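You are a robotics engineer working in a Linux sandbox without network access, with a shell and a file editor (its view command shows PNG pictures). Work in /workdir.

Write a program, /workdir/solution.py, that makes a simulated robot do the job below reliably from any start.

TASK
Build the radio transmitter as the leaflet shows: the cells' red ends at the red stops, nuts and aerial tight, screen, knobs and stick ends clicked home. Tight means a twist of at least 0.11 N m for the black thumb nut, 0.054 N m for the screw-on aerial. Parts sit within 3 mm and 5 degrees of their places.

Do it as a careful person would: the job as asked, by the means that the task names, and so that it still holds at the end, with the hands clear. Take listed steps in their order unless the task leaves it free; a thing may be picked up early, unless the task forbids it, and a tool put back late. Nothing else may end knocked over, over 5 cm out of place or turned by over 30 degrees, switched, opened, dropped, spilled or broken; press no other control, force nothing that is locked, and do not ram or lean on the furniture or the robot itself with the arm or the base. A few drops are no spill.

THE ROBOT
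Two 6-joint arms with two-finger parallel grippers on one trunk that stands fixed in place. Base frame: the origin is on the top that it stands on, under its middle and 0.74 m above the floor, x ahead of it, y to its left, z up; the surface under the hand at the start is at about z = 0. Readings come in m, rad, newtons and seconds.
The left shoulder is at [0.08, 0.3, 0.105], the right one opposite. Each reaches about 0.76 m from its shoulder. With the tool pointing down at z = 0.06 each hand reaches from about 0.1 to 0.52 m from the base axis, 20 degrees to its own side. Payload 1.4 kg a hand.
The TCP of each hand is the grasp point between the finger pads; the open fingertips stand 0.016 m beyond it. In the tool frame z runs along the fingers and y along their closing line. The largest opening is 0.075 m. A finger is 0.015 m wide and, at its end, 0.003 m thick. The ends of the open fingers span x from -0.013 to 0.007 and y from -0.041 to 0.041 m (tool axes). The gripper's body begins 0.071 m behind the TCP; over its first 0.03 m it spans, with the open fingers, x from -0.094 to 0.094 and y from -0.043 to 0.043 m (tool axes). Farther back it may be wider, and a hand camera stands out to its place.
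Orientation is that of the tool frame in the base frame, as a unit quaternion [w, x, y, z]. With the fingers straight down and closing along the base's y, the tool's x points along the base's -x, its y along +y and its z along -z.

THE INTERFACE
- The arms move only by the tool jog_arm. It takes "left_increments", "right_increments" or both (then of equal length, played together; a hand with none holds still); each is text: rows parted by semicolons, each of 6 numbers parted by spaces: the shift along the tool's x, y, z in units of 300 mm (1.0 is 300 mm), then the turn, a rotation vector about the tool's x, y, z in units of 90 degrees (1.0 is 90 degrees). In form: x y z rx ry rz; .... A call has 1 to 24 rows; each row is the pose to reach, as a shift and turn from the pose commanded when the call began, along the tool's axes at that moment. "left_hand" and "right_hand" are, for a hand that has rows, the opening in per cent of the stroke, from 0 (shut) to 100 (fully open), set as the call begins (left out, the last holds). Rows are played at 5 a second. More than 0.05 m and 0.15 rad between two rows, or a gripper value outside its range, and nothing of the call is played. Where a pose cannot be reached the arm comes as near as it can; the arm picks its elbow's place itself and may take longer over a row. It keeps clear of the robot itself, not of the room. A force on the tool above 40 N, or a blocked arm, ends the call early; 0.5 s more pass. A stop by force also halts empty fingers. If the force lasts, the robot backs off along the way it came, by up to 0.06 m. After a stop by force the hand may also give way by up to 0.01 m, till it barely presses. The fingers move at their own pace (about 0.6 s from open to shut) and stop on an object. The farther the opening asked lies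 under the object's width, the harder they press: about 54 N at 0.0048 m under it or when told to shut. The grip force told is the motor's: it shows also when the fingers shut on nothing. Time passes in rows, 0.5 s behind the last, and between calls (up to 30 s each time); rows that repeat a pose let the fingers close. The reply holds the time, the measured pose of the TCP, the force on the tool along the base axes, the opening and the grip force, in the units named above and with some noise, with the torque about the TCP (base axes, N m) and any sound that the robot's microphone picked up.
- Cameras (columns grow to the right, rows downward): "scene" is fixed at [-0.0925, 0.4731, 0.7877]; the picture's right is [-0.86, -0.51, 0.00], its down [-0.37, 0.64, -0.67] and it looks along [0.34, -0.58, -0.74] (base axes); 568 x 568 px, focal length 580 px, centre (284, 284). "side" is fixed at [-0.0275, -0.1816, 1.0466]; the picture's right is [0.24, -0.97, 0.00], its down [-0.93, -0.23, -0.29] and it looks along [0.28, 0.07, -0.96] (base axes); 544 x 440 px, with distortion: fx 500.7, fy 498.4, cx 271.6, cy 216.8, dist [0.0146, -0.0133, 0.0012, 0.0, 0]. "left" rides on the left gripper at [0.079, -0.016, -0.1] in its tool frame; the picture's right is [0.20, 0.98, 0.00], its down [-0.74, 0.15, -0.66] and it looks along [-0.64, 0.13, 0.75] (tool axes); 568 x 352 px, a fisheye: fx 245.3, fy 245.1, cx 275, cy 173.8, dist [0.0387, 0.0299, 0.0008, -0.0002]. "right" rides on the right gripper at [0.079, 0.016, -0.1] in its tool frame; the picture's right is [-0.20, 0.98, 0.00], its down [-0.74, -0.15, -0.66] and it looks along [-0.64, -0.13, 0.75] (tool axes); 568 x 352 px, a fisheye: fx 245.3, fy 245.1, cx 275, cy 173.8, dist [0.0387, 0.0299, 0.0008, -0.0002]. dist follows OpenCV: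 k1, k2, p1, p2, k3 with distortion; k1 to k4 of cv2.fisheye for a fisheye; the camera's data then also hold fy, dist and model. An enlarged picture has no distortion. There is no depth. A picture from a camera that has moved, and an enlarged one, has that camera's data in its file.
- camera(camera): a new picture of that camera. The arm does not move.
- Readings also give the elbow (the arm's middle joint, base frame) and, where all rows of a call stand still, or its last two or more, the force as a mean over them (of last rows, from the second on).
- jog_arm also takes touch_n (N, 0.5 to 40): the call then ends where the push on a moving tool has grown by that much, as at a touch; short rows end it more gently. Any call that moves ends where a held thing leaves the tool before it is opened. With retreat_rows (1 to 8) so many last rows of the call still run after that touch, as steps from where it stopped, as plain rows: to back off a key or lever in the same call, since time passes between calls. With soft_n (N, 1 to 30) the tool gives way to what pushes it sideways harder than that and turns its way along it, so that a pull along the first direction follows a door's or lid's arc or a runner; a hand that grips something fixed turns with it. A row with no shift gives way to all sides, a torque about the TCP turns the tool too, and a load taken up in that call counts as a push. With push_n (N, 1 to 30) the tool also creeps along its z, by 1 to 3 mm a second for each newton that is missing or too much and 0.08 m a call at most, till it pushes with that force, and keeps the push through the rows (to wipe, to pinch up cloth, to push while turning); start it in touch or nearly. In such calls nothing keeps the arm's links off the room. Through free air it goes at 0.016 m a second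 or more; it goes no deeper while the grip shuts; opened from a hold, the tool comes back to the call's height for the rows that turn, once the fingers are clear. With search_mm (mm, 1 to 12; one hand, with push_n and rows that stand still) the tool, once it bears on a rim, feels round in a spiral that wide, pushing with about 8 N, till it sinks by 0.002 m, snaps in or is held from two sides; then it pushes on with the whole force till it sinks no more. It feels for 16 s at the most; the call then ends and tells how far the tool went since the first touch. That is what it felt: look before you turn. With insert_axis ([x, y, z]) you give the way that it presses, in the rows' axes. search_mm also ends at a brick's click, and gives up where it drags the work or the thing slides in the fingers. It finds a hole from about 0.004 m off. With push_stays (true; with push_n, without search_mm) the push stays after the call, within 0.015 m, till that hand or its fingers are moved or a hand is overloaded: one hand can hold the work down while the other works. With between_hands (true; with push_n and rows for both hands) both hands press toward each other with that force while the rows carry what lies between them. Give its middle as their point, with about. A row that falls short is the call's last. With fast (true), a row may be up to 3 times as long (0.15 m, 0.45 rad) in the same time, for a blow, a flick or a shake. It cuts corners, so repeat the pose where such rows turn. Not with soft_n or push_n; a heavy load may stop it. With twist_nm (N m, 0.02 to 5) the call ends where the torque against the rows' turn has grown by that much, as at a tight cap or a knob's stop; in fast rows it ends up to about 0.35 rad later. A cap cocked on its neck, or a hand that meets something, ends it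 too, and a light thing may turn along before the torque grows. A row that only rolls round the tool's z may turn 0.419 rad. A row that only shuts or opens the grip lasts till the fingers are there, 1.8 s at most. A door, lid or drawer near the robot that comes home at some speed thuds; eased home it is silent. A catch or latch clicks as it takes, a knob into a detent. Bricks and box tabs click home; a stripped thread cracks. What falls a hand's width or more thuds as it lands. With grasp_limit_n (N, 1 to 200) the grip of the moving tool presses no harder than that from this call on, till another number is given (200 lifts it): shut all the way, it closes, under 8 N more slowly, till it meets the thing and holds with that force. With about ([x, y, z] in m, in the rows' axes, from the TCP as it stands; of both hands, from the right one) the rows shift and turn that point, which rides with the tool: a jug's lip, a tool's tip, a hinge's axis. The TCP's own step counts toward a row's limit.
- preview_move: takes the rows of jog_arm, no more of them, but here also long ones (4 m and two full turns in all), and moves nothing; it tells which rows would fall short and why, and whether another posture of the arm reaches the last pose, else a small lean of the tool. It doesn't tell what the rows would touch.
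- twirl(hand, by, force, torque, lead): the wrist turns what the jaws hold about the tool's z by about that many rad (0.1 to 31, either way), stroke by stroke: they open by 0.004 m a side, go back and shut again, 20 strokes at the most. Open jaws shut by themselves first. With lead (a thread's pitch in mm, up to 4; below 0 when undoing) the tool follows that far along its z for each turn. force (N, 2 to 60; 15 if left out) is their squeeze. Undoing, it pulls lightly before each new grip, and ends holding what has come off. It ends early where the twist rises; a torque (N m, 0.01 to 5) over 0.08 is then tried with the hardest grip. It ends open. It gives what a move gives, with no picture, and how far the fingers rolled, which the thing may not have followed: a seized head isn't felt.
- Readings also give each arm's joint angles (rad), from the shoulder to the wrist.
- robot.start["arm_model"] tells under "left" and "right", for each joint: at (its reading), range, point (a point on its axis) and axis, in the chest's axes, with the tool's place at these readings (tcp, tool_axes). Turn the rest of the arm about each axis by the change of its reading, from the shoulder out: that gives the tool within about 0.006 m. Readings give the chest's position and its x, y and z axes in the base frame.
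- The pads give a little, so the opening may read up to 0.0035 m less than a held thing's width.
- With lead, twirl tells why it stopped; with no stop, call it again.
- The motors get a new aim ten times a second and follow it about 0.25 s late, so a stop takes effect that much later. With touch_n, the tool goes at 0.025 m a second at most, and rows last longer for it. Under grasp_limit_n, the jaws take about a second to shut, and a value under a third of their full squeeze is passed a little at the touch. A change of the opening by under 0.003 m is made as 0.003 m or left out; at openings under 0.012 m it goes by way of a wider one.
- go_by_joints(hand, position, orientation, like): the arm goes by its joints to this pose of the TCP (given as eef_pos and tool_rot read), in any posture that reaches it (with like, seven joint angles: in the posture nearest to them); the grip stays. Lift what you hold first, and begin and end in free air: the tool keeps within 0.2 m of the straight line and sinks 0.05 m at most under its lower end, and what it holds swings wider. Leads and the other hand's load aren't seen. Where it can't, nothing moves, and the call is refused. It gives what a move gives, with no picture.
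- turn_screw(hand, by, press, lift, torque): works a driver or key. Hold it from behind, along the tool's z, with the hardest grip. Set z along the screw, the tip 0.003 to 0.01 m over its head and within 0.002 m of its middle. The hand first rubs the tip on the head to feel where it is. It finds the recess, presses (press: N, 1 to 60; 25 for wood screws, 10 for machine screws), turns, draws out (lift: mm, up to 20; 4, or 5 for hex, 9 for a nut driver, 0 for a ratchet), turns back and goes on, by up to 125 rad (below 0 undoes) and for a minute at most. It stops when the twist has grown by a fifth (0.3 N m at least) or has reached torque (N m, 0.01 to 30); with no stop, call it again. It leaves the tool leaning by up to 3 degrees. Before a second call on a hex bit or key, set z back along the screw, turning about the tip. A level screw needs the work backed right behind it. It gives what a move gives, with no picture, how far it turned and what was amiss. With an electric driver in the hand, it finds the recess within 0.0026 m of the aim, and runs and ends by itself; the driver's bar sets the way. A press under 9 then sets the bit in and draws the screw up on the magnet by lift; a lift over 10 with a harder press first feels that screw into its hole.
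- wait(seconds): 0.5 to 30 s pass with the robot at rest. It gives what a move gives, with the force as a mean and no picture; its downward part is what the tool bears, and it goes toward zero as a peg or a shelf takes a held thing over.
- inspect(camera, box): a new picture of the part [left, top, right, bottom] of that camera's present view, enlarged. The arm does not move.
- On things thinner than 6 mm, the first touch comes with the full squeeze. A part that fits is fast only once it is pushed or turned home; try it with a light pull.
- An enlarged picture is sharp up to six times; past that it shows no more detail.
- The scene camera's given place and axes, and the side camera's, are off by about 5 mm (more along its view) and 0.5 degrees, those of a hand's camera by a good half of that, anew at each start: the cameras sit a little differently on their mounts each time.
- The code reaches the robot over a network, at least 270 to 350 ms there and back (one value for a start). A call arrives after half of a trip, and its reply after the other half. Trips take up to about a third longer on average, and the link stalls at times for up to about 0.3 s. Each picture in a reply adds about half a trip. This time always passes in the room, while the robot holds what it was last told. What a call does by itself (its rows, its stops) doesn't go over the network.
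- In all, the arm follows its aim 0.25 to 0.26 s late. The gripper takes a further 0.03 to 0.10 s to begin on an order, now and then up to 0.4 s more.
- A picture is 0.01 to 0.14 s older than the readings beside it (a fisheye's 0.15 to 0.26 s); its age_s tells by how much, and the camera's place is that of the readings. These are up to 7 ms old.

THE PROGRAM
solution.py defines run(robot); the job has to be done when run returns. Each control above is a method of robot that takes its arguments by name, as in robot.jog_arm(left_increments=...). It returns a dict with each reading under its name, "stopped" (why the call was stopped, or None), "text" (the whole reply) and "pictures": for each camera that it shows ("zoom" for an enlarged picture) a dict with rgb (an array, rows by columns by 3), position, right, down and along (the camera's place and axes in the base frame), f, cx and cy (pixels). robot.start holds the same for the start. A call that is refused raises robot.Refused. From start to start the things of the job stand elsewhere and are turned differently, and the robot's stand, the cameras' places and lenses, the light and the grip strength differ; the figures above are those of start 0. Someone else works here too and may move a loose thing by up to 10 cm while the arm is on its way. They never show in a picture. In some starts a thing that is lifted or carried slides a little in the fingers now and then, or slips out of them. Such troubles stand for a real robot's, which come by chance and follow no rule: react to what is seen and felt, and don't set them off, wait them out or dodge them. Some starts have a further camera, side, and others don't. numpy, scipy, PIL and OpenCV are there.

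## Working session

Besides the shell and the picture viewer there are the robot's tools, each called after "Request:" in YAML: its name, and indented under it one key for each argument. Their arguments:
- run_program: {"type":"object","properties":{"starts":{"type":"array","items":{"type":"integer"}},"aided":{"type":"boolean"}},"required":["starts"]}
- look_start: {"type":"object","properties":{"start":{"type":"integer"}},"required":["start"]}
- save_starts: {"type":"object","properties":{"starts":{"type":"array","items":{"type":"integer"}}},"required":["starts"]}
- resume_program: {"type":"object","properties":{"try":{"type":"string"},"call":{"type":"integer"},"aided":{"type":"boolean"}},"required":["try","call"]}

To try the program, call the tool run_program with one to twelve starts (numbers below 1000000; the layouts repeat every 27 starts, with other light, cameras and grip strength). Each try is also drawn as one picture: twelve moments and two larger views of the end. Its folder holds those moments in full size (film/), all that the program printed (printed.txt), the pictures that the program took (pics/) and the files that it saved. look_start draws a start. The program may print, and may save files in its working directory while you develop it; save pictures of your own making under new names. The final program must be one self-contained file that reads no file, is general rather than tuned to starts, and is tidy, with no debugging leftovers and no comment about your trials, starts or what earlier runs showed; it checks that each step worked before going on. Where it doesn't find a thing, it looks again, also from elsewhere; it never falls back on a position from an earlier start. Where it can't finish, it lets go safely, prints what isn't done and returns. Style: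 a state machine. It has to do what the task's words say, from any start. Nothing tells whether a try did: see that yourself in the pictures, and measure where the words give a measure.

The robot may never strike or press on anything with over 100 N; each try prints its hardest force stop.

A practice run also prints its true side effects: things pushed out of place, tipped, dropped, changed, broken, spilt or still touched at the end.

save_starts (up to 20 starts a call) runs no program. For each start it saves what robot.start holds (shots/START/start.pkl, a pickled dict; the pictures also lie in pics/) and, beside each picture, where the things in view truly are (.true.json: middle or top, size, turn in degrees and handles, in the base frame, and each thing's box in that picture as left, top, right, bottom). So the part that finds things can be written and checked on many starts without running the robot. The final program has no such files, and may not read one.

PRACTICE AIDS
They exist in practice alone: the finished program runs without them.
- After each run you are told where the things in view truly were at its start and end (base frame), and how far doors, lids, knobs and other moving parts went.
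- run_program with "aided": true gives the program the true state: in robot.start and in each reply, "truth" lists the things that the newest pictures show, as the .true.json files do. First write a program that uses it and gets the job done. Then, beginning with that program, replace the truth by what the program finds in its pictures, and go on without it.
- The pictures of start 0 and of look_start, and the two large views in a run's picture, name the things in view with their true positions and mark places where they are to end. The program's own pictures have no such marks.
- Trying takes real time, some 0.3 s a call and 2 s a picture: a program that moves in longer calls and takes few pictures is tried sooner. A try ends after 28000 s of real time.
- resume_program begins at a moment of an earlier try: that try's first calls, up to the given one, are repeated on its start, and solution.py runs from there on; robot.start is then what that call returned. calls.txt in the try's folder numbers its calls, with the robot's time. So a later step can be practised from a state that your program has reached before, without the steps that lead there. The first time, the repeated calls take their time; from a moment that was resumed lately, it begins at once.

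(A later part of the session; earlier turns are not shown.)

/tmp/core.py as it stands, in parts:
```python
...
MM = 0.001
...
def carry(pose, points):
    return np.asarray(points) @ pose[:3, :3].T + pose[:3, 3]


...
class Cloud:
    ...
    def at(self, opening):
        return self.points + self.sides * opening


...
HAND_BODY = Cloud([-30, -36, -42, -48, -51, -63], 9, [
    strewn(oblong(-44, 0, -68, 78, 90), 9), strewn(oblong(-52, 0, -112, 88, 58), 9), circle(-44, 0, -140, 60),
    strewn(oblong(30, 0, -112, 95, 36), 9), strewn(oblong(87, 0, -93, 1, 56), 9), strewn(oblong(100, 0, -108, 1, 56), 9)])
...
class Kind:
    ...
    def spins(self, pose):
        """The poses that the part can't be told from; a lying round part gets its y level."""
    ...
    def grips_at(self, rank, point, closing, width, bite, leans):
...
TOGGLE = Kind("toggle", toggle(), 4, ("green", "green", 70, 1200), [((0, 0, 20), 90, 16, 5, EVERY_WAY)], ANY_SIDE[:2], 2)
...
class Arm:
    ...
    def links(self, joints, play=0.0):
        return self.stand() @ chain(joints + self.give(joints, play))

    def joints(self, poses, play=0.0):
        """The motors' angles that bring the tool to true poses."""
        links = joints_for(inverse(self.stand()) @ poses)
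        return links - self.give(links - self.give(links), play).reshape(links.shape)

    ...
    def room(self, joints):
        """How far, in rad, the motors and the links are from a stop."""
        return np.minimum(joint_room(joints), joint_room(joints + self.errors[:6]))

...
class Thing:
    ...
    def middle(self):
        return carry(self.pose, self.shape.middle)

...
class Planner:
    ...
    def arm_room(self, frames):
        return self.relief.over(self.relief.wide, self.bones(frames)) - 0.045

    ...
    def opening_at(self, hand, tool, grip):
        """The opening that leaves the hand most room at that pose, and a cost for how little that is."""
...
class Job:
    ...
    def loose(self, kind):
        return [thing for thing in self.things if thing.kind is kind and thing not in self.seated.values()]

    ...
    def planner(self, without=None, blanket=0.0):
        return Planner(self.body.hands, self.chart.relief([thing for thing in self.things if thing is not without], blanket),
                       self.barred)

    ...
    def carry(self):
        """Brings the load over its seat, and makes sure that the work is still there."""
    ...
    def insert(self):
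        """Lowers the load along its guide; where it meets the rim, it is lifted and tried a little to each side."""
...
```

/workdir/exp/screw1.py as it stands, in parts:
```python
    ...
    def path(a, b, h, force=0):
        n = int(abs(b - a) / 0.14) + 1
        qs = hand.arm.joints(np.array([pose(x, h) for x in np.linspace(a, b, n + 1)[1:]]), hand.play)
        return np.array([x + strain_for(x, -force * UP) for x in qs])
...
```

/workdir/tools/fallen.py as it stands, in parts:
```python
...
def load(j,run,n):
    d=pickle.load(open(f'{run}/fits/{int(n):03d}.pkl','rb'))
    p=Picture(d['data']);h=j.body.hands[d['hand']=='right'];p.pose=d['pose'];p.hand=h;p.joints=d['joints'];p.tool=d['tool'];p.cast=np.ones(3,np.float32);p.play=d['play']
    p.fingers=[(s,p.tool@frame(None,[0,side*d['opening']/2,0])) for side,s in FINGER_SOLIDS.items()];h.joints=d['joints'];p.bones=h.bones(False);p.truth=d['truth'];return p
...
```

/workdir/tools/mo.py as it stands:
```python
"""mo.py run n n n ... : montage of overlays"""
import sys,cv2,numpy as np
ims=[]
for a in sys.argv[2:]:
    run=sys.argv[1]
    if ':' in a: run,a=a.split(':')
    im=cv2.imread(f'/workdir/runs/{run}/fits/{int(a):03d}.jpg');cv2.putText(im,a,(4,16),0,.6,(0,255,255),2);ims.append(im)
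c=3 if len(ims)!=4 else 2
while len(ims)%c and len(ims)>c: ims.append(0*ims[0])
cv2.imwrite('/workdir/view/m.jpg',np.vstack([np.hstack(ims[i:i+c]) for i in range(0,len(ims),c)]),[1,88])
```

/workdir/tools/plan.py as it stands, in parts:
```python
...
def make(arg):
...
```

```bash
cd /workdir; sed -n 294,362p src/m_job.py; cat src/i_look.py
```

```text
    def seat(self):
        step = self.step
        return self.seated[step.on].pose @ inverse(step.on.seat) @ step.seat if step.on else self.back.pose @ step.seat

    def goals(self, planner):
        """The stances in which the next part can be put in."""
        step = self.step
        stances = planner.stances(step.kind, step.kind.grips, shifted(self.seat, step.short * UP), step.rise + 0.012,
                                  most_lean=(10 if step.push else 25) * DEG, least_room=0.04, push=step.push)
        for stance in stances.values() if step.twist else ():
            stroke = planner.turning(stance.hand, stance.part, stance.grip, stance.opening)
            stance.cost += 0.22 * max(17 - len(stroke), 0) + 2.2 * bool(stance.grip.lean)
        return stances

    def choose(self):
        """Picks the next step's part, and how to bring it to its seat."""
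        if not self.steps:
            return self.withdraw
        kind = self.step.kind
        self.spend(0.025)
        if not self.back or not self.loose(kind):
            return self.search
        for self.thing in sorted(self.loose(kind), key=lambda thing: (thing is not self.thing, norm(thing.middle - self.back.middle))):
            planner = self.planner(self.thing)
            goals = self.goals(planner)
            taking, leaving = planner.transfer(self.thing, goals)
            if taking:
                self.taking, self.leaving, self.final = taking, leaving, leaving in goals.values()
                return self.approach
        return self.reconsider

    def reconsider(self):
        """Finds no way for a part, so looks closely at it and at what seems to be in the way."""
        self.spend(0.15)
        self.barred, thing = [], self.thing
        self.chart.pare(thing.middle)
        hand = min(self.body.hands, key=lambda hand: abs(norm(thing.middle - hand.foot) - 0.3))
        if self.visit(hand, thing.middle, thing.kind.size / 2 + 0.02, 0.2 + thing.kind.size / 2) and not self.confirm(hand, thing):
            return self.lose(thing)
        self.sweep((self.chart.around(self.thing.middle, 0.16) | self.chart.around(self.back.middle, 0.22)) & self.chart.puzzling, 0.25)
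        return self.choose

    def hover(self, tool, opening, away=UP):
        """The pose straight over a tool's pose that is clear of all loose things."""
        joints = self.planner(blanket=self.OVERHEAD).raised(self.hand, tool, opening, 5 * MM, away)[-1]
        return self.hand.arm.links(joints)[6, 0]

    def bar(self, stance):
        self.barred.append(stance)
        return self.reroute if self.hand.load else self.choose

    def approach(self):
        """Looks at the part from just above it."""
        hand, thing, stance = self.hand, self.thing, self.taking
        self.park(self.body.other(hand))
        hand.set_opening(stance.opening, 1)
        for other in (stance, self.leaving):
            if not hand.reaches(other.tool):
                return self.bar(other)
        if not self.go(hand, self.hover(stance.tool, stance.opening, stance.away)):
            return self.bar(stance)
        before = thing.middle
        if not self.confirm(hand, thing):
            return self.lose(thing)
        part = thing.kind.nearest(thing.pose, stance.part)
        if norm(thing.middle - before) > 8 * MM or norm(gap(part, stance.part)[3:]) > 15 * DEG:
            return self.choose
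        stance.part = part
        return self.grasp


# ---------------------------------------------------------------- measuring things with the hands' cameras

FINGER_RIMS = Shape([finger_outline(-1), finger_outline(1), block(-44, 0, -82, -68, 76, 90, "dark", lines=False)], 0.4)
FIRM = 0.42


def looking_postures():
    """Joint angles, spread by chance, that hold the tool over the table and pointing more or less down."""
    joints = np.random.default_rng(0).uniform([-1.9, -0.55, 0.6, -0.3, -0.9, -1.95], [1.9, 1.1, 2.6, 1.43, 0.9, 1.95], (120000, 6))
    tools = np.vstack([chain(rows)[6].copy() for rows in np.split(joints, 40)])
    return joints[(tools[:, 2, 2] < -0.35) & (np.abs(tools[:, 2, 3] - 0.09) < 0.12)]


POSTURES = looking_postures()
POSTURE_TOOLS, POSTURE_ARMS = chain(POSTURES)[6].copy(), chain(POSTURES)[1, :, :3] @ [0, 0, 0.08, 1]


def spread_of(shifts, turns, axes=None):
    """The covariance of a pose from spreads in mm and degrees along the axes of a pose."""
    turn = np.eye(6) if axes is None else both_axes(axes)
    return turn @ np.diag(np.r_[np.array(shifts) * MM, np.array(turns) * DEG] ** 2) @ turn.T


def levered(lever):
    """The matrix that takes a step of a pose to a point that lies a lever from its origin."""
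    move = np.eye(6)
    move[:3, 3:] = np.cross(lever, np.eye(3))
    return move


def resting_spread(kind, pose, shift, swing, askew):
    """The covariance of a thing that rests on the table, or askew, or on the tray if it is a cell."""
    height, tilt = (3, 8) if askew or kind is CELL else (0.3, 0.15) if abs(pose[2, 2]) > 0.9 else (0.7, 2.5)
    return spread_of([shift / MM, shift / MM, height], [tilt, tilt, swing / DEG])


def trim_camera(hand):
    """Finds where the camera sits on the hand from the open fingers, and tells whether they showed well."""
    picture = hand.picture(carry(hand.pose, FINGER_RIMS.points[FINGER_RIMS.points[:, 2] > -0.012] * [1, 1.3, 1]))
    tones_of(picture)
    picture.pose = hand.arm.mount
    starts = [slide(picture, FINGER_RIMS, frame(None, depth * MM * picture.pose[:3, 2]), 40)[0] for depth in (0, -3, 3, -6, 6, -9, 9)]
    fit = max((Fit(picture, FINGER_RIMS, start, spread_of([3, 3, 3], [0.3, 0.3, 0.4]), reaches=(8, 6, 4, 2, 2)) for start in starts),
              key=lambda fit: fit.score)
    if fit.score > 0.7:
        hand.arm.mount = inverse(fit.pose) @ hand.arm.mount
    return fit.score > 0.7


def swung(pose, point, angle):
    """The pose turned about the upright through a point of its own."""
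    pivot = carry(pose, point)
    return frame(rot_z(angle), pivot) @ shifted(pose, -pivot)


def by_grooves(picture, pose):
    """The pose of a lying stick end, turned end for end if its grooves show on the half that should be smooth."""
    angles = heading(carry(inverse(pose), picture.pose[:3, 3])) + np.linspace(-0.9, 0.9, 25)
    arcs = np.array([np.c_[6.4 * np.cos(angles), 6.4 * np.sin(angles), 0 * angles + z] for z in (3, 5, 7, 14, 16, 18)]) * MM
    tones = picture.sample(picture.tones, picture.project(carry(pose, arcs))).mean(2)
    smooth, grooved = np.abs(np.diff(tones, 2)).reshape(2, -1).mean(1)
    return pose if grooved > smooth else swung(pose, STICK_END.shape.middle, np.pi)


def rivals(kind, pose, eye):
    """Other poses in which a thing looks much the same: turned end for end, or a cell on, off or half on its tray."""
    if kind in (BOARD, SCREEN):
        return [swung(pose, kind.shape.middle, np.pi)]
    if kind is CELL and pose[2, 3] < 0.018:
        return [frame(rot_z(heading(pose[:3, 2])) @ rot_y(pitch * DEG), eye + (pose[:3, 3] - eye) * (eye[2] - z * MM) / (eye[2] - pose[2, 3]))
                for z, pitch in ((9, 90), (13, 90), (12, 84), (12, 96))]
    return []


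def brought(pose, covariance, point, eye, target):
    """The likeliest pose near this one whose point lies on the line of sight to a target."""
    across = np.eye(3) - np.outer(*[unit(target - eye)] * 2)
    rates = across @ levered(pose[:3, :3] @ point)[:3]
    gain = covariance @ rates.T @ np.linalg.inv(rates @ covariance @ rates.T + 1e-12 * np.eye(3))
    return nudged(pose, gain @ across @ (eye - carry(pose, point)))


def matches(picture, shape, poses, covariance, screens, keep=2):
    """The fits of a shape from the most promising of the poses, where it is expected to be about at the first."""
    eye = picture.pose[:3, 3]
    reach = 3 * picture.focal[0] / norm(carry(poses[0], shape.middle) - eye) * np.linalg.eigvalsh(covariance[:3, :3])[-1] ** 0.5

    def slid(pose, pixels):
        start, worth = slide(picture, shape, pose, int(np.clip(pixels, 6, 110)), screens)
        return worth, brought(pose, covariance + spread_of([0.5] * 3, [0] * 3), shape.middle, eye, carry(start, shape.middle))

    starts = [slid(pose, reach) for pose in poses]
    if reach > 80:
        starts = [slid(start, 30) for _, start in starts]
    starts = [start for _, start in sorted(starts, key=lambda pair: -pair[0])[:keep]]
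    fits = [Fit(picture, shape, start, covariance, screens, (12, 8, 5, 3, 2) if reach > 30 else (6, 4, 2)) for start in starts]
    return fits + [Fit(picture, shape, poses[0], covariance, screens, (8, 5, 3, 2))] if reach < 30 else fits


def match(*arguments):
    return max(matches(*arguments), key=lambda fit: fit.score)


class Sight:
    """Measures the things on the table and in the hands, and keeps the arms calibrated by what it sees."""

    def __init__(self, body, things):
        self.body, self.things = body, things
        self.calibration = Calibration([hand.arm for hand in body.hands])

    def screens(self, picture, thing):
        """What may hide a part of the thing."""
        others = [other for other in self.things if other.pose is not thing.pose and norm(other.middle - thing.middle) < 0.2]
        hand = picture.hand
        held = [(hand.load.shape.solids, picture.tool @ hand.in_hand)] if hand.load else []
        return picture.fingers + held + [(other.shape.solids, other.pose) for other in others]

    def sway(self, hand, joints, point):
        """The covariance that the doubt about the place of a hand's camera, or of a fixed one, adds to a pose at that point."""
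        return 4 * self.calibration.doubt_at(hand.arm, joints, point) if hand else spread_of([8] * 3, [0.5] * 3)

    def locate(self, picture, thing):
        """Moves the thing to where the picture shows it, and gives the fit; None if it doesn't show."""
        kind, pose, upright = thing.kind, thing.rested, abs(thing.pose[2, 2]) > 0.7
        swing = min(thing.doubt / (0.6 * kind.size), 0.35)
        covariance = resting_spread(kind, pose, thing.doubt, swing, thing.askew) + self.sway(picture.hand, picture.joints, pose[:3, 3])
        step = 5 * MM / kind.size
        yaws = sorted(np.arange(-int(2 * swing / step), int(2 * swing / step) + 1) * step, key=abs)
        poses = [swung(pose, thing.shape.middle, yaw) for yaw in (yaws if kind.turns or not upright else [0])]
        screens = self.screens(picture, thing)
        fit = match(picture, thing.shape, poses, covariance, screens)
        if fit.score < 0.7 and covariance[2, 2] > (5 * MM) ** 2:
            steps = np.random.default_rng(0).multivariate_normal(np.zeros(6), covariance / 2, 40)
            fit = match(picture, thing.shape, [fit.pose] + [nudged(pose, step) for step in steps], covariance, screens, 8)
        for rival in rivals(kind, fit.pose, picture.pose[:3, 3]):
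            fit = max(fit, match(picture, thing.shape, [rival], spread_of([2, 2, 0.7], [2, 2, 3]), screens), key=lambda fit: fit.score)
        if kind is STICK_END and not upright:
            fit = Fit(picture, thing.shape, by_grooves(picture, fit.pose), covariance, screens, (6, 4, 2, 2))
        if fit.score < FIRM or kind in (BACK, FACE) and (fit.score < 0.46 or fit.count < 60):
            return None
        on_table = pose[2, 3] < 3 * MM and abs(fit.pose[2, 3]) < 8 * MM + 3 * covariance[2, 2] ** 0.5
        thing.pose, thing.doubt = fit.pose, 1.5 * MM
        if kind in (BACK, FACE) and on_table and fit.score > 0.6:
            self.learn(picture, thing, fit)
        return fit

    def refine(self, picture, thing, shifts, turns):
        """The fit of a part that sits in the work with little play, given in mm and degrees."""
        return Fit(picture, thing.shape, thing.pose, spread_of(shifts, turns), self.screens(picture, thing), (8, 5, 3, 2))

    def learn(self, picture, thing, fit):
        if thing.spot is None:
            thing.spot = self.calibration.new_spot(fit.pose)
        ray = unit(fit.pose[:3, 3] - picture.pose[:3, 3])
        covariance = np.linalg.inv(fit.weight + 1e-3 * np.eye(6)) / 2 + spread_of([0.2] * 3, [0.06] * 3)
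        covariance[:3, :3] += np.outer(ray, ray) * (0.2 * MM) ** 2
        axes, seen = both_axes(picture.pose), inverse(picture.pose) @ fit.pose
        self.calibration.add(picture.hand.arm, picture.joints, picture.play, thing.spot, seen, axes.T @ covariance @ axes)
        self.calibration.solve(4)
        self.renew(picture)
        thing.pose = picture.pose @ seen

    @staticmethod
    def renew(picture):
        """Gives a picture the pose that the present calibration tells."""
        arm = picture.hand.arm
        tool = arm.links(picture.joints, picture.play)[6, 0]
        picture.fingers = [(solids, tool @ inverse(picture.tool) @ place) for solids, place in picture.fingers]
        picture.tool, picture.pose = tool, tool @ arm.camera()

    def weigh_load(self, picture):
        """Measures how the load sits between the fingers, and tells whether it is still there."""
        hand, tool = picture.hand, picture.tool
        expected, shape = tool @ hand.anchor, hand.load.shape
        pivot = tool @ frame(None, [0, 0, 12 * MM])
        lever = levered(expected[:3, 3] - pivot[:3, 3])
        ray = tool[:3, :3] @ unit((carry(hand.anchor, shape.middle) - hand.arm.camera()[:3, 3]) * [1, 0, 1])
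        snug = lever @ spread_of([0.8, 0.3, 0.5], [0.7, 1.5, 0.7], tool) @ lever.T
        snug[:3, :3] += np.outer(ray, ray) * (1.2 * MM) ** 2
        fits = {depth: Fit(picture, shape, shifted(expected, depth * MM * ray), snug, picture.fingers, (6, 4, 2, 2)) for depth in (0, -2.5, 2.5)}
        fit = fits[max(fits, key=lambda depth: fits[depth].score - 0.003 * depth ** 2)]
        miss = gap(fit.pose, expected)
        if fit.score < 0.62 or miss @ np.linalg.solve(snug, miss) > 16:
            loose = lever @ spread_of([2.5, 0.3, 4], [1, 12, 1], tool) @ lever.T
            poses = [pivot @ frame(rot_y(swing * DEG)) @ inverse(pivot) @ expected for swing in (0, -6, 6, -13, 13, -22, 22)]
            best = max((match(picture, shape, [shifted(pose, depth * MM * ray) for pose in poses], loose, picture.fingers, 3)
                        for depth in (0, -4, 4, -8, 8)), key=lambda other: other.score)
            if best.score > max(fit.score + 0.05, FIRM):
                fit, hand.anchor = best, inverse(tool) @ best.pose
        if fit.score < 0.8 * FIRM:
            return False
        hand.in_hand = inverse(tool) @ fit.pose
        return True

    def views(self, hand, planner, point, span, distance, margin=0.02):
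        """Clear postures in which the hand's camera shows the span round a point from about that distance, and their costs."""
        cameras = POSTURE_TOOLS @ hand.arm.camera()
        eyes = cameras[:, :3, 3] + hand.foot
        costs = 4 * np.abs(np.log(norm(eyes - point) / distance)) + 3 * np.abs(unit(eyes - point)[:, 2] - 0.93)
        near = np.flatnonzero(costs < 2)
        targets = point + np.vstack([circle(0, 0, 0, 2 * span / MM, 10), circle(0, 0, 0, span / MM, 6), np.zeros((3, 3))])
        rays = targets - eyes[near, None]
        hand.lens.pose = hand.eye
        free = np.ones(hand.lens.size[::-1], np.uint8)
        for solids, place in hand.fingers():
            blot(hand.lens, free, solids, place, 3, 0)
        free[int(0.8 * len(free)):] = 0
        hand.lens.pose = np.eye(4)
        pixels = hand.lens.project(rays @ cameras[near, :3, :3])
        u, v = np.moveaxis(np.clip(pixels, 0, hand.lens.size - 1).astype(int), 2, 0)
        shown = hand.lens.holds(pixels, 8) & (free[v, u] > 0)
        for bone in (hand.foot * [1, 1, 0.4], hand.foot, POSTURE_ARMS[near] + hand.foot):
            shown &= norm(np.cross(unit(rays), (bone - eyes[near])[:, None])) > 0.055
        costs = costs[near] + 5 * (1 - shown.mean(1)) + 0.1 * np.abs(POSTURES[near] - hand.joints).sum(1)
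        best = np.argsort(costs)[:120]
        best = best[planner.leeway(hand, POSTURES[near[best]], hand.opening, margin) >= 0] if len(best) else best
        return POSTURES[near[best]], costs[best]

    def gain(self, hand, joints, point):
        """How much a sighting of the point from there would tell about the arm."""
        doubt = self.calibration.doubt_at(hand.arm, joints, point)
        return np.linalg.slogdet(np.eye(6) + np.linalg.solve(spread_of([0.4] * 3, [0.12] * 3), doubt))[1]
```

```bash
cd /workdir; sed -n 150,300p src/c_parts.py; awk '$1>=77 && $1<=100' runs/035_start399/log.txt | grep -v 'glide\|travel\|take_aim\|stroke' | cut -c1-170 | grep -n "cell"
```

```text
    return [block(0, 0, 0, 4, 63, 82, "white")] + [
        block(x, y + dy, 4, 12, 8, 2, "white", lines=False) for x in (-20, 20) for y in (-24, 24) for dy in (-10.3, 10.3)]


class Grip:
    """A way to hold a part: the tool's pose in the part's frame and the width between the pads.

    In a rough grip the part may turn between the pads, down to its least width.
    """

    def __init__(self, pose, width, lean, cost, least=None):
        self.pose, self.width, self.lean, self.cost = pose, width, lean, cost
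        self.rough, self.least = least is not None, least or width


class Kind:
    """A kind of thing. turns is how often it repeats about its z (0: round); sites are where the pads may go.

    A site is a point, the heading of the closing line, the width there, how far the fingertips reach
    past the point, and the leans of the tool from the part's z, all in mm and degrees.
    telltale is the colour that gives it away, the tones in which that shows, and the least and most mm2 of them.
    """

    def __init__(self, name, pieces, turns, telltale, sites=(), stances=((0, 0),), count=1):
        self.name, self.turns, self.telltale, self.count = name, turns, telltale, count
        self.shape = Shape(pieces, np.clip(np.ptp(Shape(pieces, 9).corners, axis=0).max() / (70 * MM), 0.5, 1.5))
        self.size = norm(self.shape.high - self.shape.low)
        self.skin = self.shape.skin(500 if self.size > 0.1 else 260)
        self.stances = [self.resting(rot_y(pitch * DEG) @ rot_z(roll * DEG)) for pitch, roll in stances]
        self.grips = [grip for rank, site in enumerate(sites) for grip in self.grips_at(rank, *site)]
        self.rough_grips = [grip for rest in self.stances if not turns and abs(rest[2, 2]) < 0.7 for grip in self.fetches(rest)]

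    def resting(self, turn):
        """The pose so turned that rests on the table with its middle over the origin."""
        middle = turn @ self.shape.middle
        return frame(turn, [-middle[0], -middle[1], -(self.shape.corners @ turn[2]).min()])

    def lowest(self, pose):
        return carry(pose, self.shape.corners)[:, 2].min()

    def spins(self, pose):
        """The poses that the part can't be told from; a lying round part gets its y level."""
        if self.turns:
            angles = np.arange(self.turns) * 2 * np.pi / self.turns
        elif abs(pose[2, 2]) > 0.7:
            angles = np.arange(18) * 20 * DEG
        else:
            angles = math.atan2(pose[2, 1], pose[2, 0]) + np.array([0, np.pi])
        return np.array([pose @ frame(rot_z(angle)) for angle in angles])

    def nearest(self, pose, other):
        """Of the poses that the part can't be told from, the one that is turned most like the other."""
        return max(self.spins(pose), key=lambda spun: np.sum(spun[:3, :3] * other[:3, :3]))

    def grips_at(self, rank, point, closing, width, bite, leans):
        for flip, lean in itertools.product((0,) if self.turns % 2 == 0 else (0, 180), leans):
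            turn = rot_z((closing + flip - 90) * DEG) @ DOWN @ rot_y(lean * DEG)
            hand = np.vstack([cloud.at((width + 3) * MM) for cloud in (FINGER_ENDS, HAND_BODY)])
            for depth in np.arange(bite, -0.1, -0.5):
                pose = frame(turn, np.array(point) * MM) @ frame(None, [0, 0, depth * MM - FINGERTIP])
                tools = [spun @ pose for stance in self.stances for spun in self.spins(stance)]
                lowest = [carry(tool, FINGER_ENDS.at(width * MM))[:, 2].min() for tool in tools if tool[2, 2] < -0.6]
                if lowest and min(lowest) > 1.1 * MM and depth_in(self.shape.solids, carry(pose, hand)) < -0.2 * MM:
                    yield Grip(pose, width * MM, lean, 0.15 * rank)
                    break

    def fetches(self, rest):
        """Rough grips for a round part that lies in a tight place: tilted, askew, or by its ends."""
        across, length, middle = self.grips[-1].width, self.shape.high[2] - self.shape.low[2], carry(rest, self.shape.middle)
        swings = {0: 0.4, 90: 0.7, -22: 1.0, 22: 1.0, **dict.fromkeys((-45, 45, -68, 68) if length < 0.03 else (), 1.2)}
        for swing, flip, tilt, lean in itertools.product(swings, (0, 180), (0, -13, 13, -25, 25), (0, 20, -20, 30, 38, -38, -48)):
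            cos, sin = math.cos(swing * DEG), abs(math.sin(swing * DEG))
            width = min(across * cos + length * sin, (across + 12 * MM * sin) / cos)
            turn = rot_z((swing + flip) * DEG) @ DOWN @ rot_x(tilt * DEG) @ rot_y(lean * DEG)
            tool = frame(turn, middle) @ frame(None, [0, 0, 4 * MM - FINGERTIP])
            rise = unit(UP - turn[2, 1] * turn[:, 1])
            excess = max(1.1 * MM - carry(tool, FINGER_ENDS.at(width + 6 * MM))[:, 2].min(), 0) / rise[2]
            bite = 4 * MM + excess * rise @ turn[:, 2]
            if bite > (0 if 0 < abs(swing) < 90 else -1.5 * MM):
                pose = inverse(rest) @ shifted(tool, excess * rise)
                width = max(width, pinched(carry(inverse(pose), self.shape.points)))
                yield Grip(pose, width, lean, swings[swing] + 0.012 * abs(tilt) + 60 * excess, across)


UPRIGHT = (0, 20, -20, 38, -38)
TURNING = (40, 70, -70, 90, -90, 110, -110, 140, -140, 160, -160, 180)
ACROSS = (90, -90, 70, -70, 110, -110, 52, -52, 128, -128)
LYING, ANY_SIDE = ((0, 0), (90, 0), (180, 0)), ((0, 0), (90, 0), (90, 90))
EVERY_WAY = UPRIGHT + TURNING
BACK = Kind("back shell", back_shell(), 1, ("dark", "dark grey light red", 9000, 50000))
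FACE = Kind("face shell", face_shell(), 1, ("white", "light grey", 8000, 45000),
            [((0, 6, 30), 0, 12.1, 5.5, UPRIGHT), ((0, 6, 30), 90, 19.7, 5.5, UPRIGHT)])
BOARD = Kind("board", board(), 1, ("green", "green", 500, 5000),
             [((0, 0, 7), 90, 12.15, 4, UPRIGHT), ((0, 0, 7), 0, 31.1, 4, UPRIGHT)])
SCREEN = Kind("screen", screen(), 1, ("orange", "orange yellow", 20, 500),
              [((0, 0, 15), 90, 24.1, 6, UPRIGHT), ((0, 0, 15), 0, 55.8, 6, EVERY_WAY)])
CELL = Kind("cell", cell(), 0, ("green", "green", 250, 2600),
            [((0, 0, z), 90, 18, 3, ACROSS) for z in (0, -6, 6, -13, 13)], ((90, 0),), 2)
TOGGLE = Kind("toggle", toggle(), 4, ("green", "green", 70, 1200), [((0, 0, 20), 90, 16, 5, EVERY_WAY)], ANY_SIDE[:2], 2)
MODULE = Kind("module", module(), 2, ("orange", "orange red yellow", 350, 2500),
              [((0, 0, 19), 90, 22, 4, EVERY_WAY), ((0, 0, 19), 0, 34, 4, EVERY_WAY)], ANY_SIDE)
RED_GIMBAL = Kind("red gimbal", gimbal("red"), 4, ("red", "red", 150, 1800), [((0, 0, 21), 90, 42, 5, EVERY_WAY)], ANY_SIDE[:2])
BLUE_GIMBAL = Kind("blue gimbal", gimbal("blue"), 4, ("dark", "dark grey light blue", 700, 7000),
                   [((0, 0, 21), 90, 42, 5, EVERY_WAY)], ANY_SIDE[:2])
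NUT = Kind("thumb nut", nut(), 0, ("dark", "dark", 130, 1600), [((0, 0, 13.5), 90, 21.8, 5.5, EVERY_WAY)], LYING, 2)
KNOB = Kind("knob", knob(), 0, ("yellow", "yellow orange", 100, 700), [((0, 0, 8), 90, 17.9, 5, EVERY_WAY)], LYING, 2)
STICK_END = Kind("stick end", stick_end(), 0, ("silver", "light grey", 50, 700), [((0, 0, 15.5), 90, 13.5, 5, EVERY_WAY)], LYING, 2)
AERIAL = Kind("aerial", aerial(), 0, ("gold", "orange yellow", 25, 350),
              [((0, 0, 13), 90, 16, 5, UPRIGHT), ((0, 0, 31), 90, 10.7, 4, (45,) + TURNING[1:])], ((0, 0), (94.3, 0)))
TRAY = Kind("cell tray", cell_tray(), 2, ("white", "light", 1500, 9000))
KINDS = (BACK, FACE, BOARD, RED_GIMBAL, BLUE_GIMBAL, MODULE, CELL, SCREEN, TOGGLE, KNOB, AERIAL, TRAY, NUT, STICK_END)


class Step:
    """A part's seat in the back shell's frame, and how high above it the part first meets its guide.

    on is the step whose part carries that guide, if the shell doesn't; push (N) or twist (N m) makes the part fast;
    short is how far above the seat the fingers have to let it go; bias is how far along the shell's y it is urged at the last.
    """

    def __init__(self, kind, place, rise, on=None, push=0, twist=0, short=0, bias=0, turn=None):
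        self.kind, self.seat, self.rise = kind, frame(turn, np.array(place) * MM), rise * MM
        self.on, self.push, self.twist, self.short, self.bias = on, push, twist, short * MM, bias * MM


BOARD_STEP, MODULE_STEP = Step(BOARD, (0, -28, 13.9), 6.5), Step(MODULE, (0, 52, 4.3), 11)
FACE_STEP, FACE_BY_CELLS, RIM = Step(FACE, (0, 0, 18.2), 19, bias=-2.2), np.array([0, -70, 0]) * MM, 18 * MM
GIMBAL_STEPS = [Step(RED_GIMBAL, (-42, 14, 4.3), 9), Step(BLUE_GIMBAL, (42, 14, 4.3), 9)]
STEPS = [BOARD_STEP, Step(SCREEN, (0, -28, 15.9), 8, BOARD_STEP, push=25),
         *(Step(CELL, (x, -55.3, 19.8), 13, short=4, turn=rot_y(90 * DEG)) for x in (-35.5, 35.5)),
         *(Step(TOGGLE, (x, 52, 4.3), 12) for x in (-60, 60)), MODULE_STEP, *GIMBAL_STEPS, FACE_STEP,
         *(Step(NUT, (x, -3, 41), 12, twist=0.2) for x in (-74.5, 74.5)),
         *(Step(KNOB, (x, -28, 41.7), 10, BOARD_STEP, push=25) for x in (-54, 54)),
         *(Step(STICK_END, (x, 14, 44), 10, gimbal, push=25) for x, gimbal in zip((-42, 42), GIMBAL_STEPS)),
         Step(AERIAL, (0, 52, 41), 7.5, MODULE_STEP, twist=0.12)]
7:  77  150.3 find cell 14 0.5s 0.82 [0.16, 0.181] z0.1 0.81 [0.04, 0.081] z0.0
12:  77  150.3 find cell tray 14 1.2s 0.82 [0.139, 0.078] z1.0 0.64 [0.573, 0.392] z1.0 0.64 [0.541, 0.346] z1.0 0.53 [0.03, 0.066] z1.0
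```

```bash
cd /workdir; export OMP_NUM_THREADS=1 OPENBLAS_NUM_THREADS=1; cat > /tmp/t400.py <<'E'
import sys; sys.path.insert(0,'/workdir/tools')
from plan import *
j=make('/workdir/runs/035_start400/ck/0297.pkl')
t=j.loose(TOGGLE)[0]; j.thing=t; print(t.middle.round(4).tolist())
for o in j.things: print(o.kind.name,o.middle.round(3).tolist())
c=j.chart
w=c.walled&(abs(c.y)<.3)&(c.x<.6)&(c.x>.4); print('walled x',c.x[w].min(),'y',c.y[w].min(),c.y[w].max())
P=j.planner(t);h=j.body.hands[1];R=P.relief
for lean in range(-20,-64,-4):
  for gr in TOGGLE.grips_at(0,(0,0,20),90,16,5,(lean,)):
    part=t.kind.spins(t.rested)[0]; tool=part@gr.pose
    q=h.arm.joints(tool); body=carry(tool,HAND_BODY.at(gr.width+.008))
    cells=np.rint((body[:,:2]-R.CORNER)/MM).astype(int); d=body[:,2]-R.fine[cells[:,0],cells[:,1]]; i=d.argmin()
    print(lean,'room %.2f'%h.arm.room(q).min(),'body %.3f'%d[i],body[i].round(3).tolist(),'lowest %.3f'%body[:,2].min(),'arm %.3f'%P.arm_room(h.arm.links(q))[0], P.opening_at(h,tool,gr))
E
python /tmp/t400.py; python - <<'E'
import json,glob
for f in glob.glob('/workdir/shots/22/pics/*scene*.true.json'):
    d=json.load(open(f)); d=d if isinstance(d,list) else d.get('things',d)
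    for t in d:
        if 'leaf' in t['name']: print(t)
E
grep -n "def \|pickle" src/z_dev.py | head -50; ls tools
```

```text
[0.5204, -0.1538, 0.0249]
back shell [0.301, 0.154, 0.027]
face shell [0.409, 0.467, 0.019]
red gimbal [0.107, 0.079, 0.026]
blue gimbal [0.284, 0.298, 0.024]
module [0.398, 0.017, 0.023]
toggle [0.52, -0.154, 0.025]
knob [0.361, -0.119, 0.008]
knob [0.442, -0.105, 0.008]
aerial [0.357, -0.168, 0.008]
cell tray [0.44, 0.405, 0.006]
thumb nut [0.392, -0.05, 0.006]
stick end [0.012, -0.193, 0.007]
stick end [0.028, -0.113, 0.007]
thumb nut [0.298, -0.183, 0.006]
board [0.311, 0.127, 0.033]
screen [0.311, 0.128, 0.026]
cell [0.285, 0.09, 0.02]
cell [0.352, 0.113, 0.02]
toggle [0.227, 0.183, 0.03]
walled x 0.472 y -0.12 0.29600000000000004
-20 room 0.38 body -0.131 [0.57, -0.105, 0.109] lowest 0.056 arm -0.081 (None, inf)
-24 room 0.44 body -0.109 [0.564, -0.107, 0.114] lowest 0.054 arm -0.035 (None, inf)
-28 room 0.51 body -0.096 [0.555, -0.103, 0.117] lowest 0.053 arm 0.001 (None, inf)
-32 room 0.56 body -0.066 [0.551, -0.112, 0.121] lowest 0.051 arm 0.089 (None, inf)
-36 room 0.62 body -0.046 [0.542, -0.108, 0.124] lowest 0.049 arm 0.105 (None, inf)
-40 room 0.67 body -0.016 [0.534, -0.111, 0.127] lowest 0.045 arm 0.108 (None, inf)
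-44 room 0.71 body 0.012 [0.527, -0.114, 0.129] lowest 0.035 arm 0.110 (0.03, np.float64(0.6))
-48 room 0.76 body 0.025 [0.404, -0.231, 0.025] lowest 0.025 arm 0.111 (0.02, np.float64(0.25))
-52 room 0.80 body 0.015 [0.386, -0.239, 0.015] lowest 0.015 arm 0.112 (0.03, np.float64(0.0))
-56 room 0.84 body 0.004 [0.387, -0.238, 0.004] lowest 0.004 arm 0.111 (0.03, np.float64(0.6))
-60 room 0.84 body -0.007 [0.388, -0.237, -0.007] lowest -0.007 arm 0.102 (None, inf)
4:import os, resource, pickle, time, traceback
8:def note(*a):
11:def _wrap(owner, name):
12:    def deco(f):
19:def _(old, self, control, **k):
31:def _(old, self, pose, *a, **k):
34:def _(old, self):
38:def _(old, self, way, *a, **k):
40:def _flush():
52:        pickle.dump(dict(data=p.data, hand=p.hand.name, joints=p.joints, play=p.play, pose=p.pose, tool=p.tool, opening=p.opening, fits=rec, state=p.state, truth=p.truth, mount=p.hand.arm.mount, errors=p.hand.arm.errors), open('fits/%03d.pkl' % p.number, 'wb'))
55:def _(old, self, data):
58:def _(old, self, *a, **k):
62:def _(old, self, *a):
65:def _(old, self, picture, shape, *a, **k):
72:def _(old, hand):
75:def _(old, self, picture, thing, *a, **k):
79:def _(old, self, picture, *a, **k):
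83:def _(old, self, thing, goals, *a, **k):
87:def _(old, pictures, kind, known, chart, sway, least, *a):
91:def _(old, pictures, kind, *a):
95:def _(old, *a):
100:def _(old, self, *a):
104:    def __init__(s, r): s.r = r
105:    def __getattr__(s, n):
108:        def g(**k):
115:    def _state(old, self, _n=_n):
125:def _(old, self, force, *a):
130:def _(old, self, *a):
135:def _(old, self, path, *a, **k):
138:def _(old, self, hand, pose, *a):
143:def _(old, self, picture, thing, *a):
146:def _(old, picture, shape, poses, *a):
150:def _checkpoint(j):
152:    pickle.dump(dict(reading=[h.reading for h in j.body.hands], arms=[(h.arm.mount, h.arm.errors, h.play, h.lens.data) for h in j.body.hands], sightings=[cal.sightings[a] for a in cal.arms], spots=cal.spots, doubt=cal.doubt,
155:def _resume(j):
156:    ck = pickle.load(open(DEV['ck'], 'rb')); cal = j.sight.calibration; kinds = {k.name: k for k in globals().values() if isinstance(k, Kind)}
170:def _(old, self):
177:def run(robot):
183:        for h, a in zip(('left', 'right'), pickle.load(open(DEV['ck'], 'rb'))['arms']):
acc.py
aer.py
aer2.py
aer3.py
aer4.py
armfit.py
armfit2.py
basefit.py
build.sh
cal0.py
cands.py
ed.py
fake.py
fakeall.sh
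fallen.py
findtest.py
fingerfit.py
firstlook.py
fixedtest.py
inhand.py
layouts.py
lg.sh
lib.py
mo.py
mod.py
mod2.py
mon.sh
mont.py
obs2.py
offline.py
oracle.py
partfit.py
plan.py
probe_base.py
probe_base2.py
pt.py
rect.py
refit.py
refit2.py
rel.py
relocate.py
resurvey.py
selffit.py
servo_show.py
shellfit.py
shellfit2.py
shellfit3.py
stats.py
sumlog.py
tiles.py
tr.py
```

```bash
cd /workdir; python tools/mo.py 035_start400 89 93; cat tools/fakeall.sh
```

```text
cd /workdir; export OMP_NUM_THREADS=1 OPENBLAS_NUM_THREADS=1
rm -rf /tmp/fake; for s in "$@"; do echo $s; done | xargs -P2 -I{} sh -c 'echo {} $(timeout 200 python tools/fake.py {} | tail -n 3) plans $(grep -c " plan " /tmp/fake/{}/log.txt) $(tail -n1 /tmp/fake/{}/log.txt)'
```

View /workdir/runs/035_start400/film/00.png

```text
The path /workdir/runs/035_start400/film/00.png does not exist. Please provide a valid path.
```

```bash
cd /workdir; cat tools/relocate.py; sed -n 40,82p src/z_dev.py; sed -n 143,149p src/z_dev.py; grep -n "^def cell" -A6 src/c_parts.py; ls -d runs/03[0-5]*/fits | wc -l; nproc; free -g | head -2
```

```text
"""relocate.py kindname runs... : repeats Sight.locate on saved approach pictures"""
import sys,glob;sys.path.insert(0,'/workdir/tools')
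from plan import *
kind=NAMED[sys.argv[1]]
for run in sorted(sum((glob.glob(f'/workdir/runs/{r}') for r in sys.argv[2:]),[])):
    cks=sorted(glob.glob(run+'/ck/*.pkl'))
    if not cks: continue
    j=make(cks[0]);j.things.clear();j.sight.sway=lambda *a:spread_of([1]*3,[.2]*3);out=[]
    for f in sorted(glob.glob(run+'/fits/*.pkl')):
        d=pickle.load(open(f,'rb'))
        if not d['state'] or d['state'][0]!='approach': continue
        for name,pose,score,pp in d['fits']:
            if name==kind.name:
                p=Picture(d['data']);h=j.body.hands[d['hand']=='right'];p.pose=d['pose'];p.hand=h;p.joints=d['joints'];p.tool=d['tool']
                p.fingers=[(s,p.tool@frame(None,[0,side*d['opening']/2,0])) for side,s in FINGER_SOLIDS.items()]
                t=Thing(kind,pose,.004);fit=j.sight.locate(p,t)
                out.append('%s %.2f->%.2f turn %.0f z %.1f->%.1f tilt %.0f->%.0f'%(f[-7:-4],score,fit.score if fit else 0,np.degrees(norm(gap(t.pose,kind.nearest(pose,t.pose))[3:])),pose[2,3]*1e3,t.pose[2,3]*1e3,np.degrees(np.arccos(min(pose[2,2],1))),np.degrees(np.arccos(min(t.pose[2,2],1)))))
    print(run[-3:],*out[:4],sep=' | ')
def _flush():
    p = DEV.get('pic')
    if p is not None:
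        os.makedirs('fits', exist_ok=True)
        im = (255 * (p.rgb / 255.) ** .75).astype(np.uint8); rec = []
        for (shape, fit), col in zip(p.drawn.values(), ((0, 255, 0), (255, 0, 255), (255, 255, 0), (0, 255, 255)) * 20):
            rec.append((shape.name, fit.pose, fit.score, fit.picture_pose))
            if hasattr(fit, 'outline'):
                keep = p.pose; p.pose = fit.picture_pose
                for u, v in np.clip(np.rint(fit.outline.drawn(fit.pose)[0]), 0, p.size - 1).astype(int): im[v, u] = col
                p.pose = keep
        cv2.imwrite('fits/%03d.jpg' % p.number, im[..., ::-1], [1, 92])
        pickle.dump(dict(data=p.data, hand=p.hand.name, joints=p.joints, play=p.play, pose=p.pose, tool=p.tool, opening=p.opening, fits=rec, state=p.state, truth=p.truth, mount=p.hand.arm.mount, errors=p.hand.arm.errors), open('fits/%03d.pkl' % p.number, 'wb'))
    DEV['pic'] = None
@_wrap(Picture, '__init__')
def _(old, self, data):
    old(self, data); self.data = data; self.drawn = {}
@_wrap(Hand, 'picture')
def _(old, self, *a, **k):
    _flush(); DEV['calls'] += 1; DEV['n'] += 1
    p = DEV['pic'] = old(self, *a, **k); p.number = DEV['n']; p.opening = self.opening; p.state = DEV.get('state'); p.truth = DEV.get('truth'); return p
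@_wrap(Body, 'overview')
def _(old, self, *a):
    DEV['calls'] += 1; return old(self, *a)
@_wrap(Fit, '__init__')
def _(old, self, picture, shape, *a, **k):
    old(self, picture, shape, *a, **k); self.picture_pose = picture.pose
    if id(shape) not in picture.drawn or picture.drawn[id(shape)][1].score < self.score: picture.drawn[id(shape)] = shape, self
Shape.name = '?'
for _k in list(globals().values()):
    if isinstance(_k, Kind): _k.shape.name = _k.name
@_wrap(globals(), 'trim_camera')
def _(old, hand):
    m = hand.arm.mount; r = old(hand); note('trim', hand.name, DEV['pic'].drawn[id(FINGER_RIMS)][1].score, gap(hand.arm.mount, m) * SC); return r
@_wrap(Sight, 'locate')
def _(old, self, picture, thing, *a, **k):
    b = thing.pose; r = old(self, picture, thing, *a, **k); f = picture.drawn[id(thing.shape)][1]; r_ = r; r = bool(r)
    note(' pic', picture.number, 'locate', thing.kind.name, r, f.score, f.count, 'moved', gap(thing.pose, b) * SC, 'z %.1f tilt %.2f' % (thing.pose[2, 3] * 1e3, np.degrees(np.arccos(min(thing.pose[2, 2], 1))))); return r_
@_wrap(Sight, 'weigh_load')
def _(old, self, picture, *a, **k):
    h = picture.hand; b = h.anchor; r = old(self, picture, *a, **k)
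    note(' pic', picture.number, 'load', h.load.kind.name, r, picture.drawn[id(h.load.shape)][1].score, 'off', gap(h.in_hand, b) * SC, 'SLID' if h.anchor is not b else ''); return r
@_wrap(Planner, 'transfer')
def _(old, self, picture, thing, *a):
    r = old(self, picture, thing, *a); note('   guide', thing.kind.name, r.score, r.count, gap(r.pose, thing.pose) * SC); return r
@_wrap(globals(), 'match')
def _(old, picture, shape, poses, *a):
    r = old(picture, shape, poses, *a)
    if DEV['state'][0] == 'check' and shape is DEV['job'].thing.shape: note('   seated?', shape.name, r.score, gap(r.pose, poses[0]) * SC)
    return r
107:def cell():
108-    return [rod(0, 0, "green", (-32.25, 18), (22.1, 18)), rod(0, 0, "red", (22.1, 18), (32.25, 18)),
109-            Mark(circle(0, 0, 32.25, 7.5), "silver"), Mark(circle(0, 0, -32.25, 13.7), "silver")]
110-
111-
112-def toggle():
113-    return [casing(27.1, 16, 16, "green"), rod(0, 0, "silver", (27.1, 8), (36.4, 8)), rod(0, 0, "silver", (36.4, 3.5), (41, 3.5)),
--
149:def cell_tray():
150-    return [block(0, 0, 0, 4, 63, 82, "white")] + [
151-        block(x, y + dy, 4, 12, 8, 2, "white", lines=False) for x in (-20, 20) for y in (-24, 24) for dy in (-10.3, 10.3)]
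152-
153-
154-class Grip:
155-    """A way to hold a part: the tool's pose in the part's frame and the width between the pads.
36
2
               total        used        free      shared  buff/cache   available
Mem:               3           0           3           0           0           3
```

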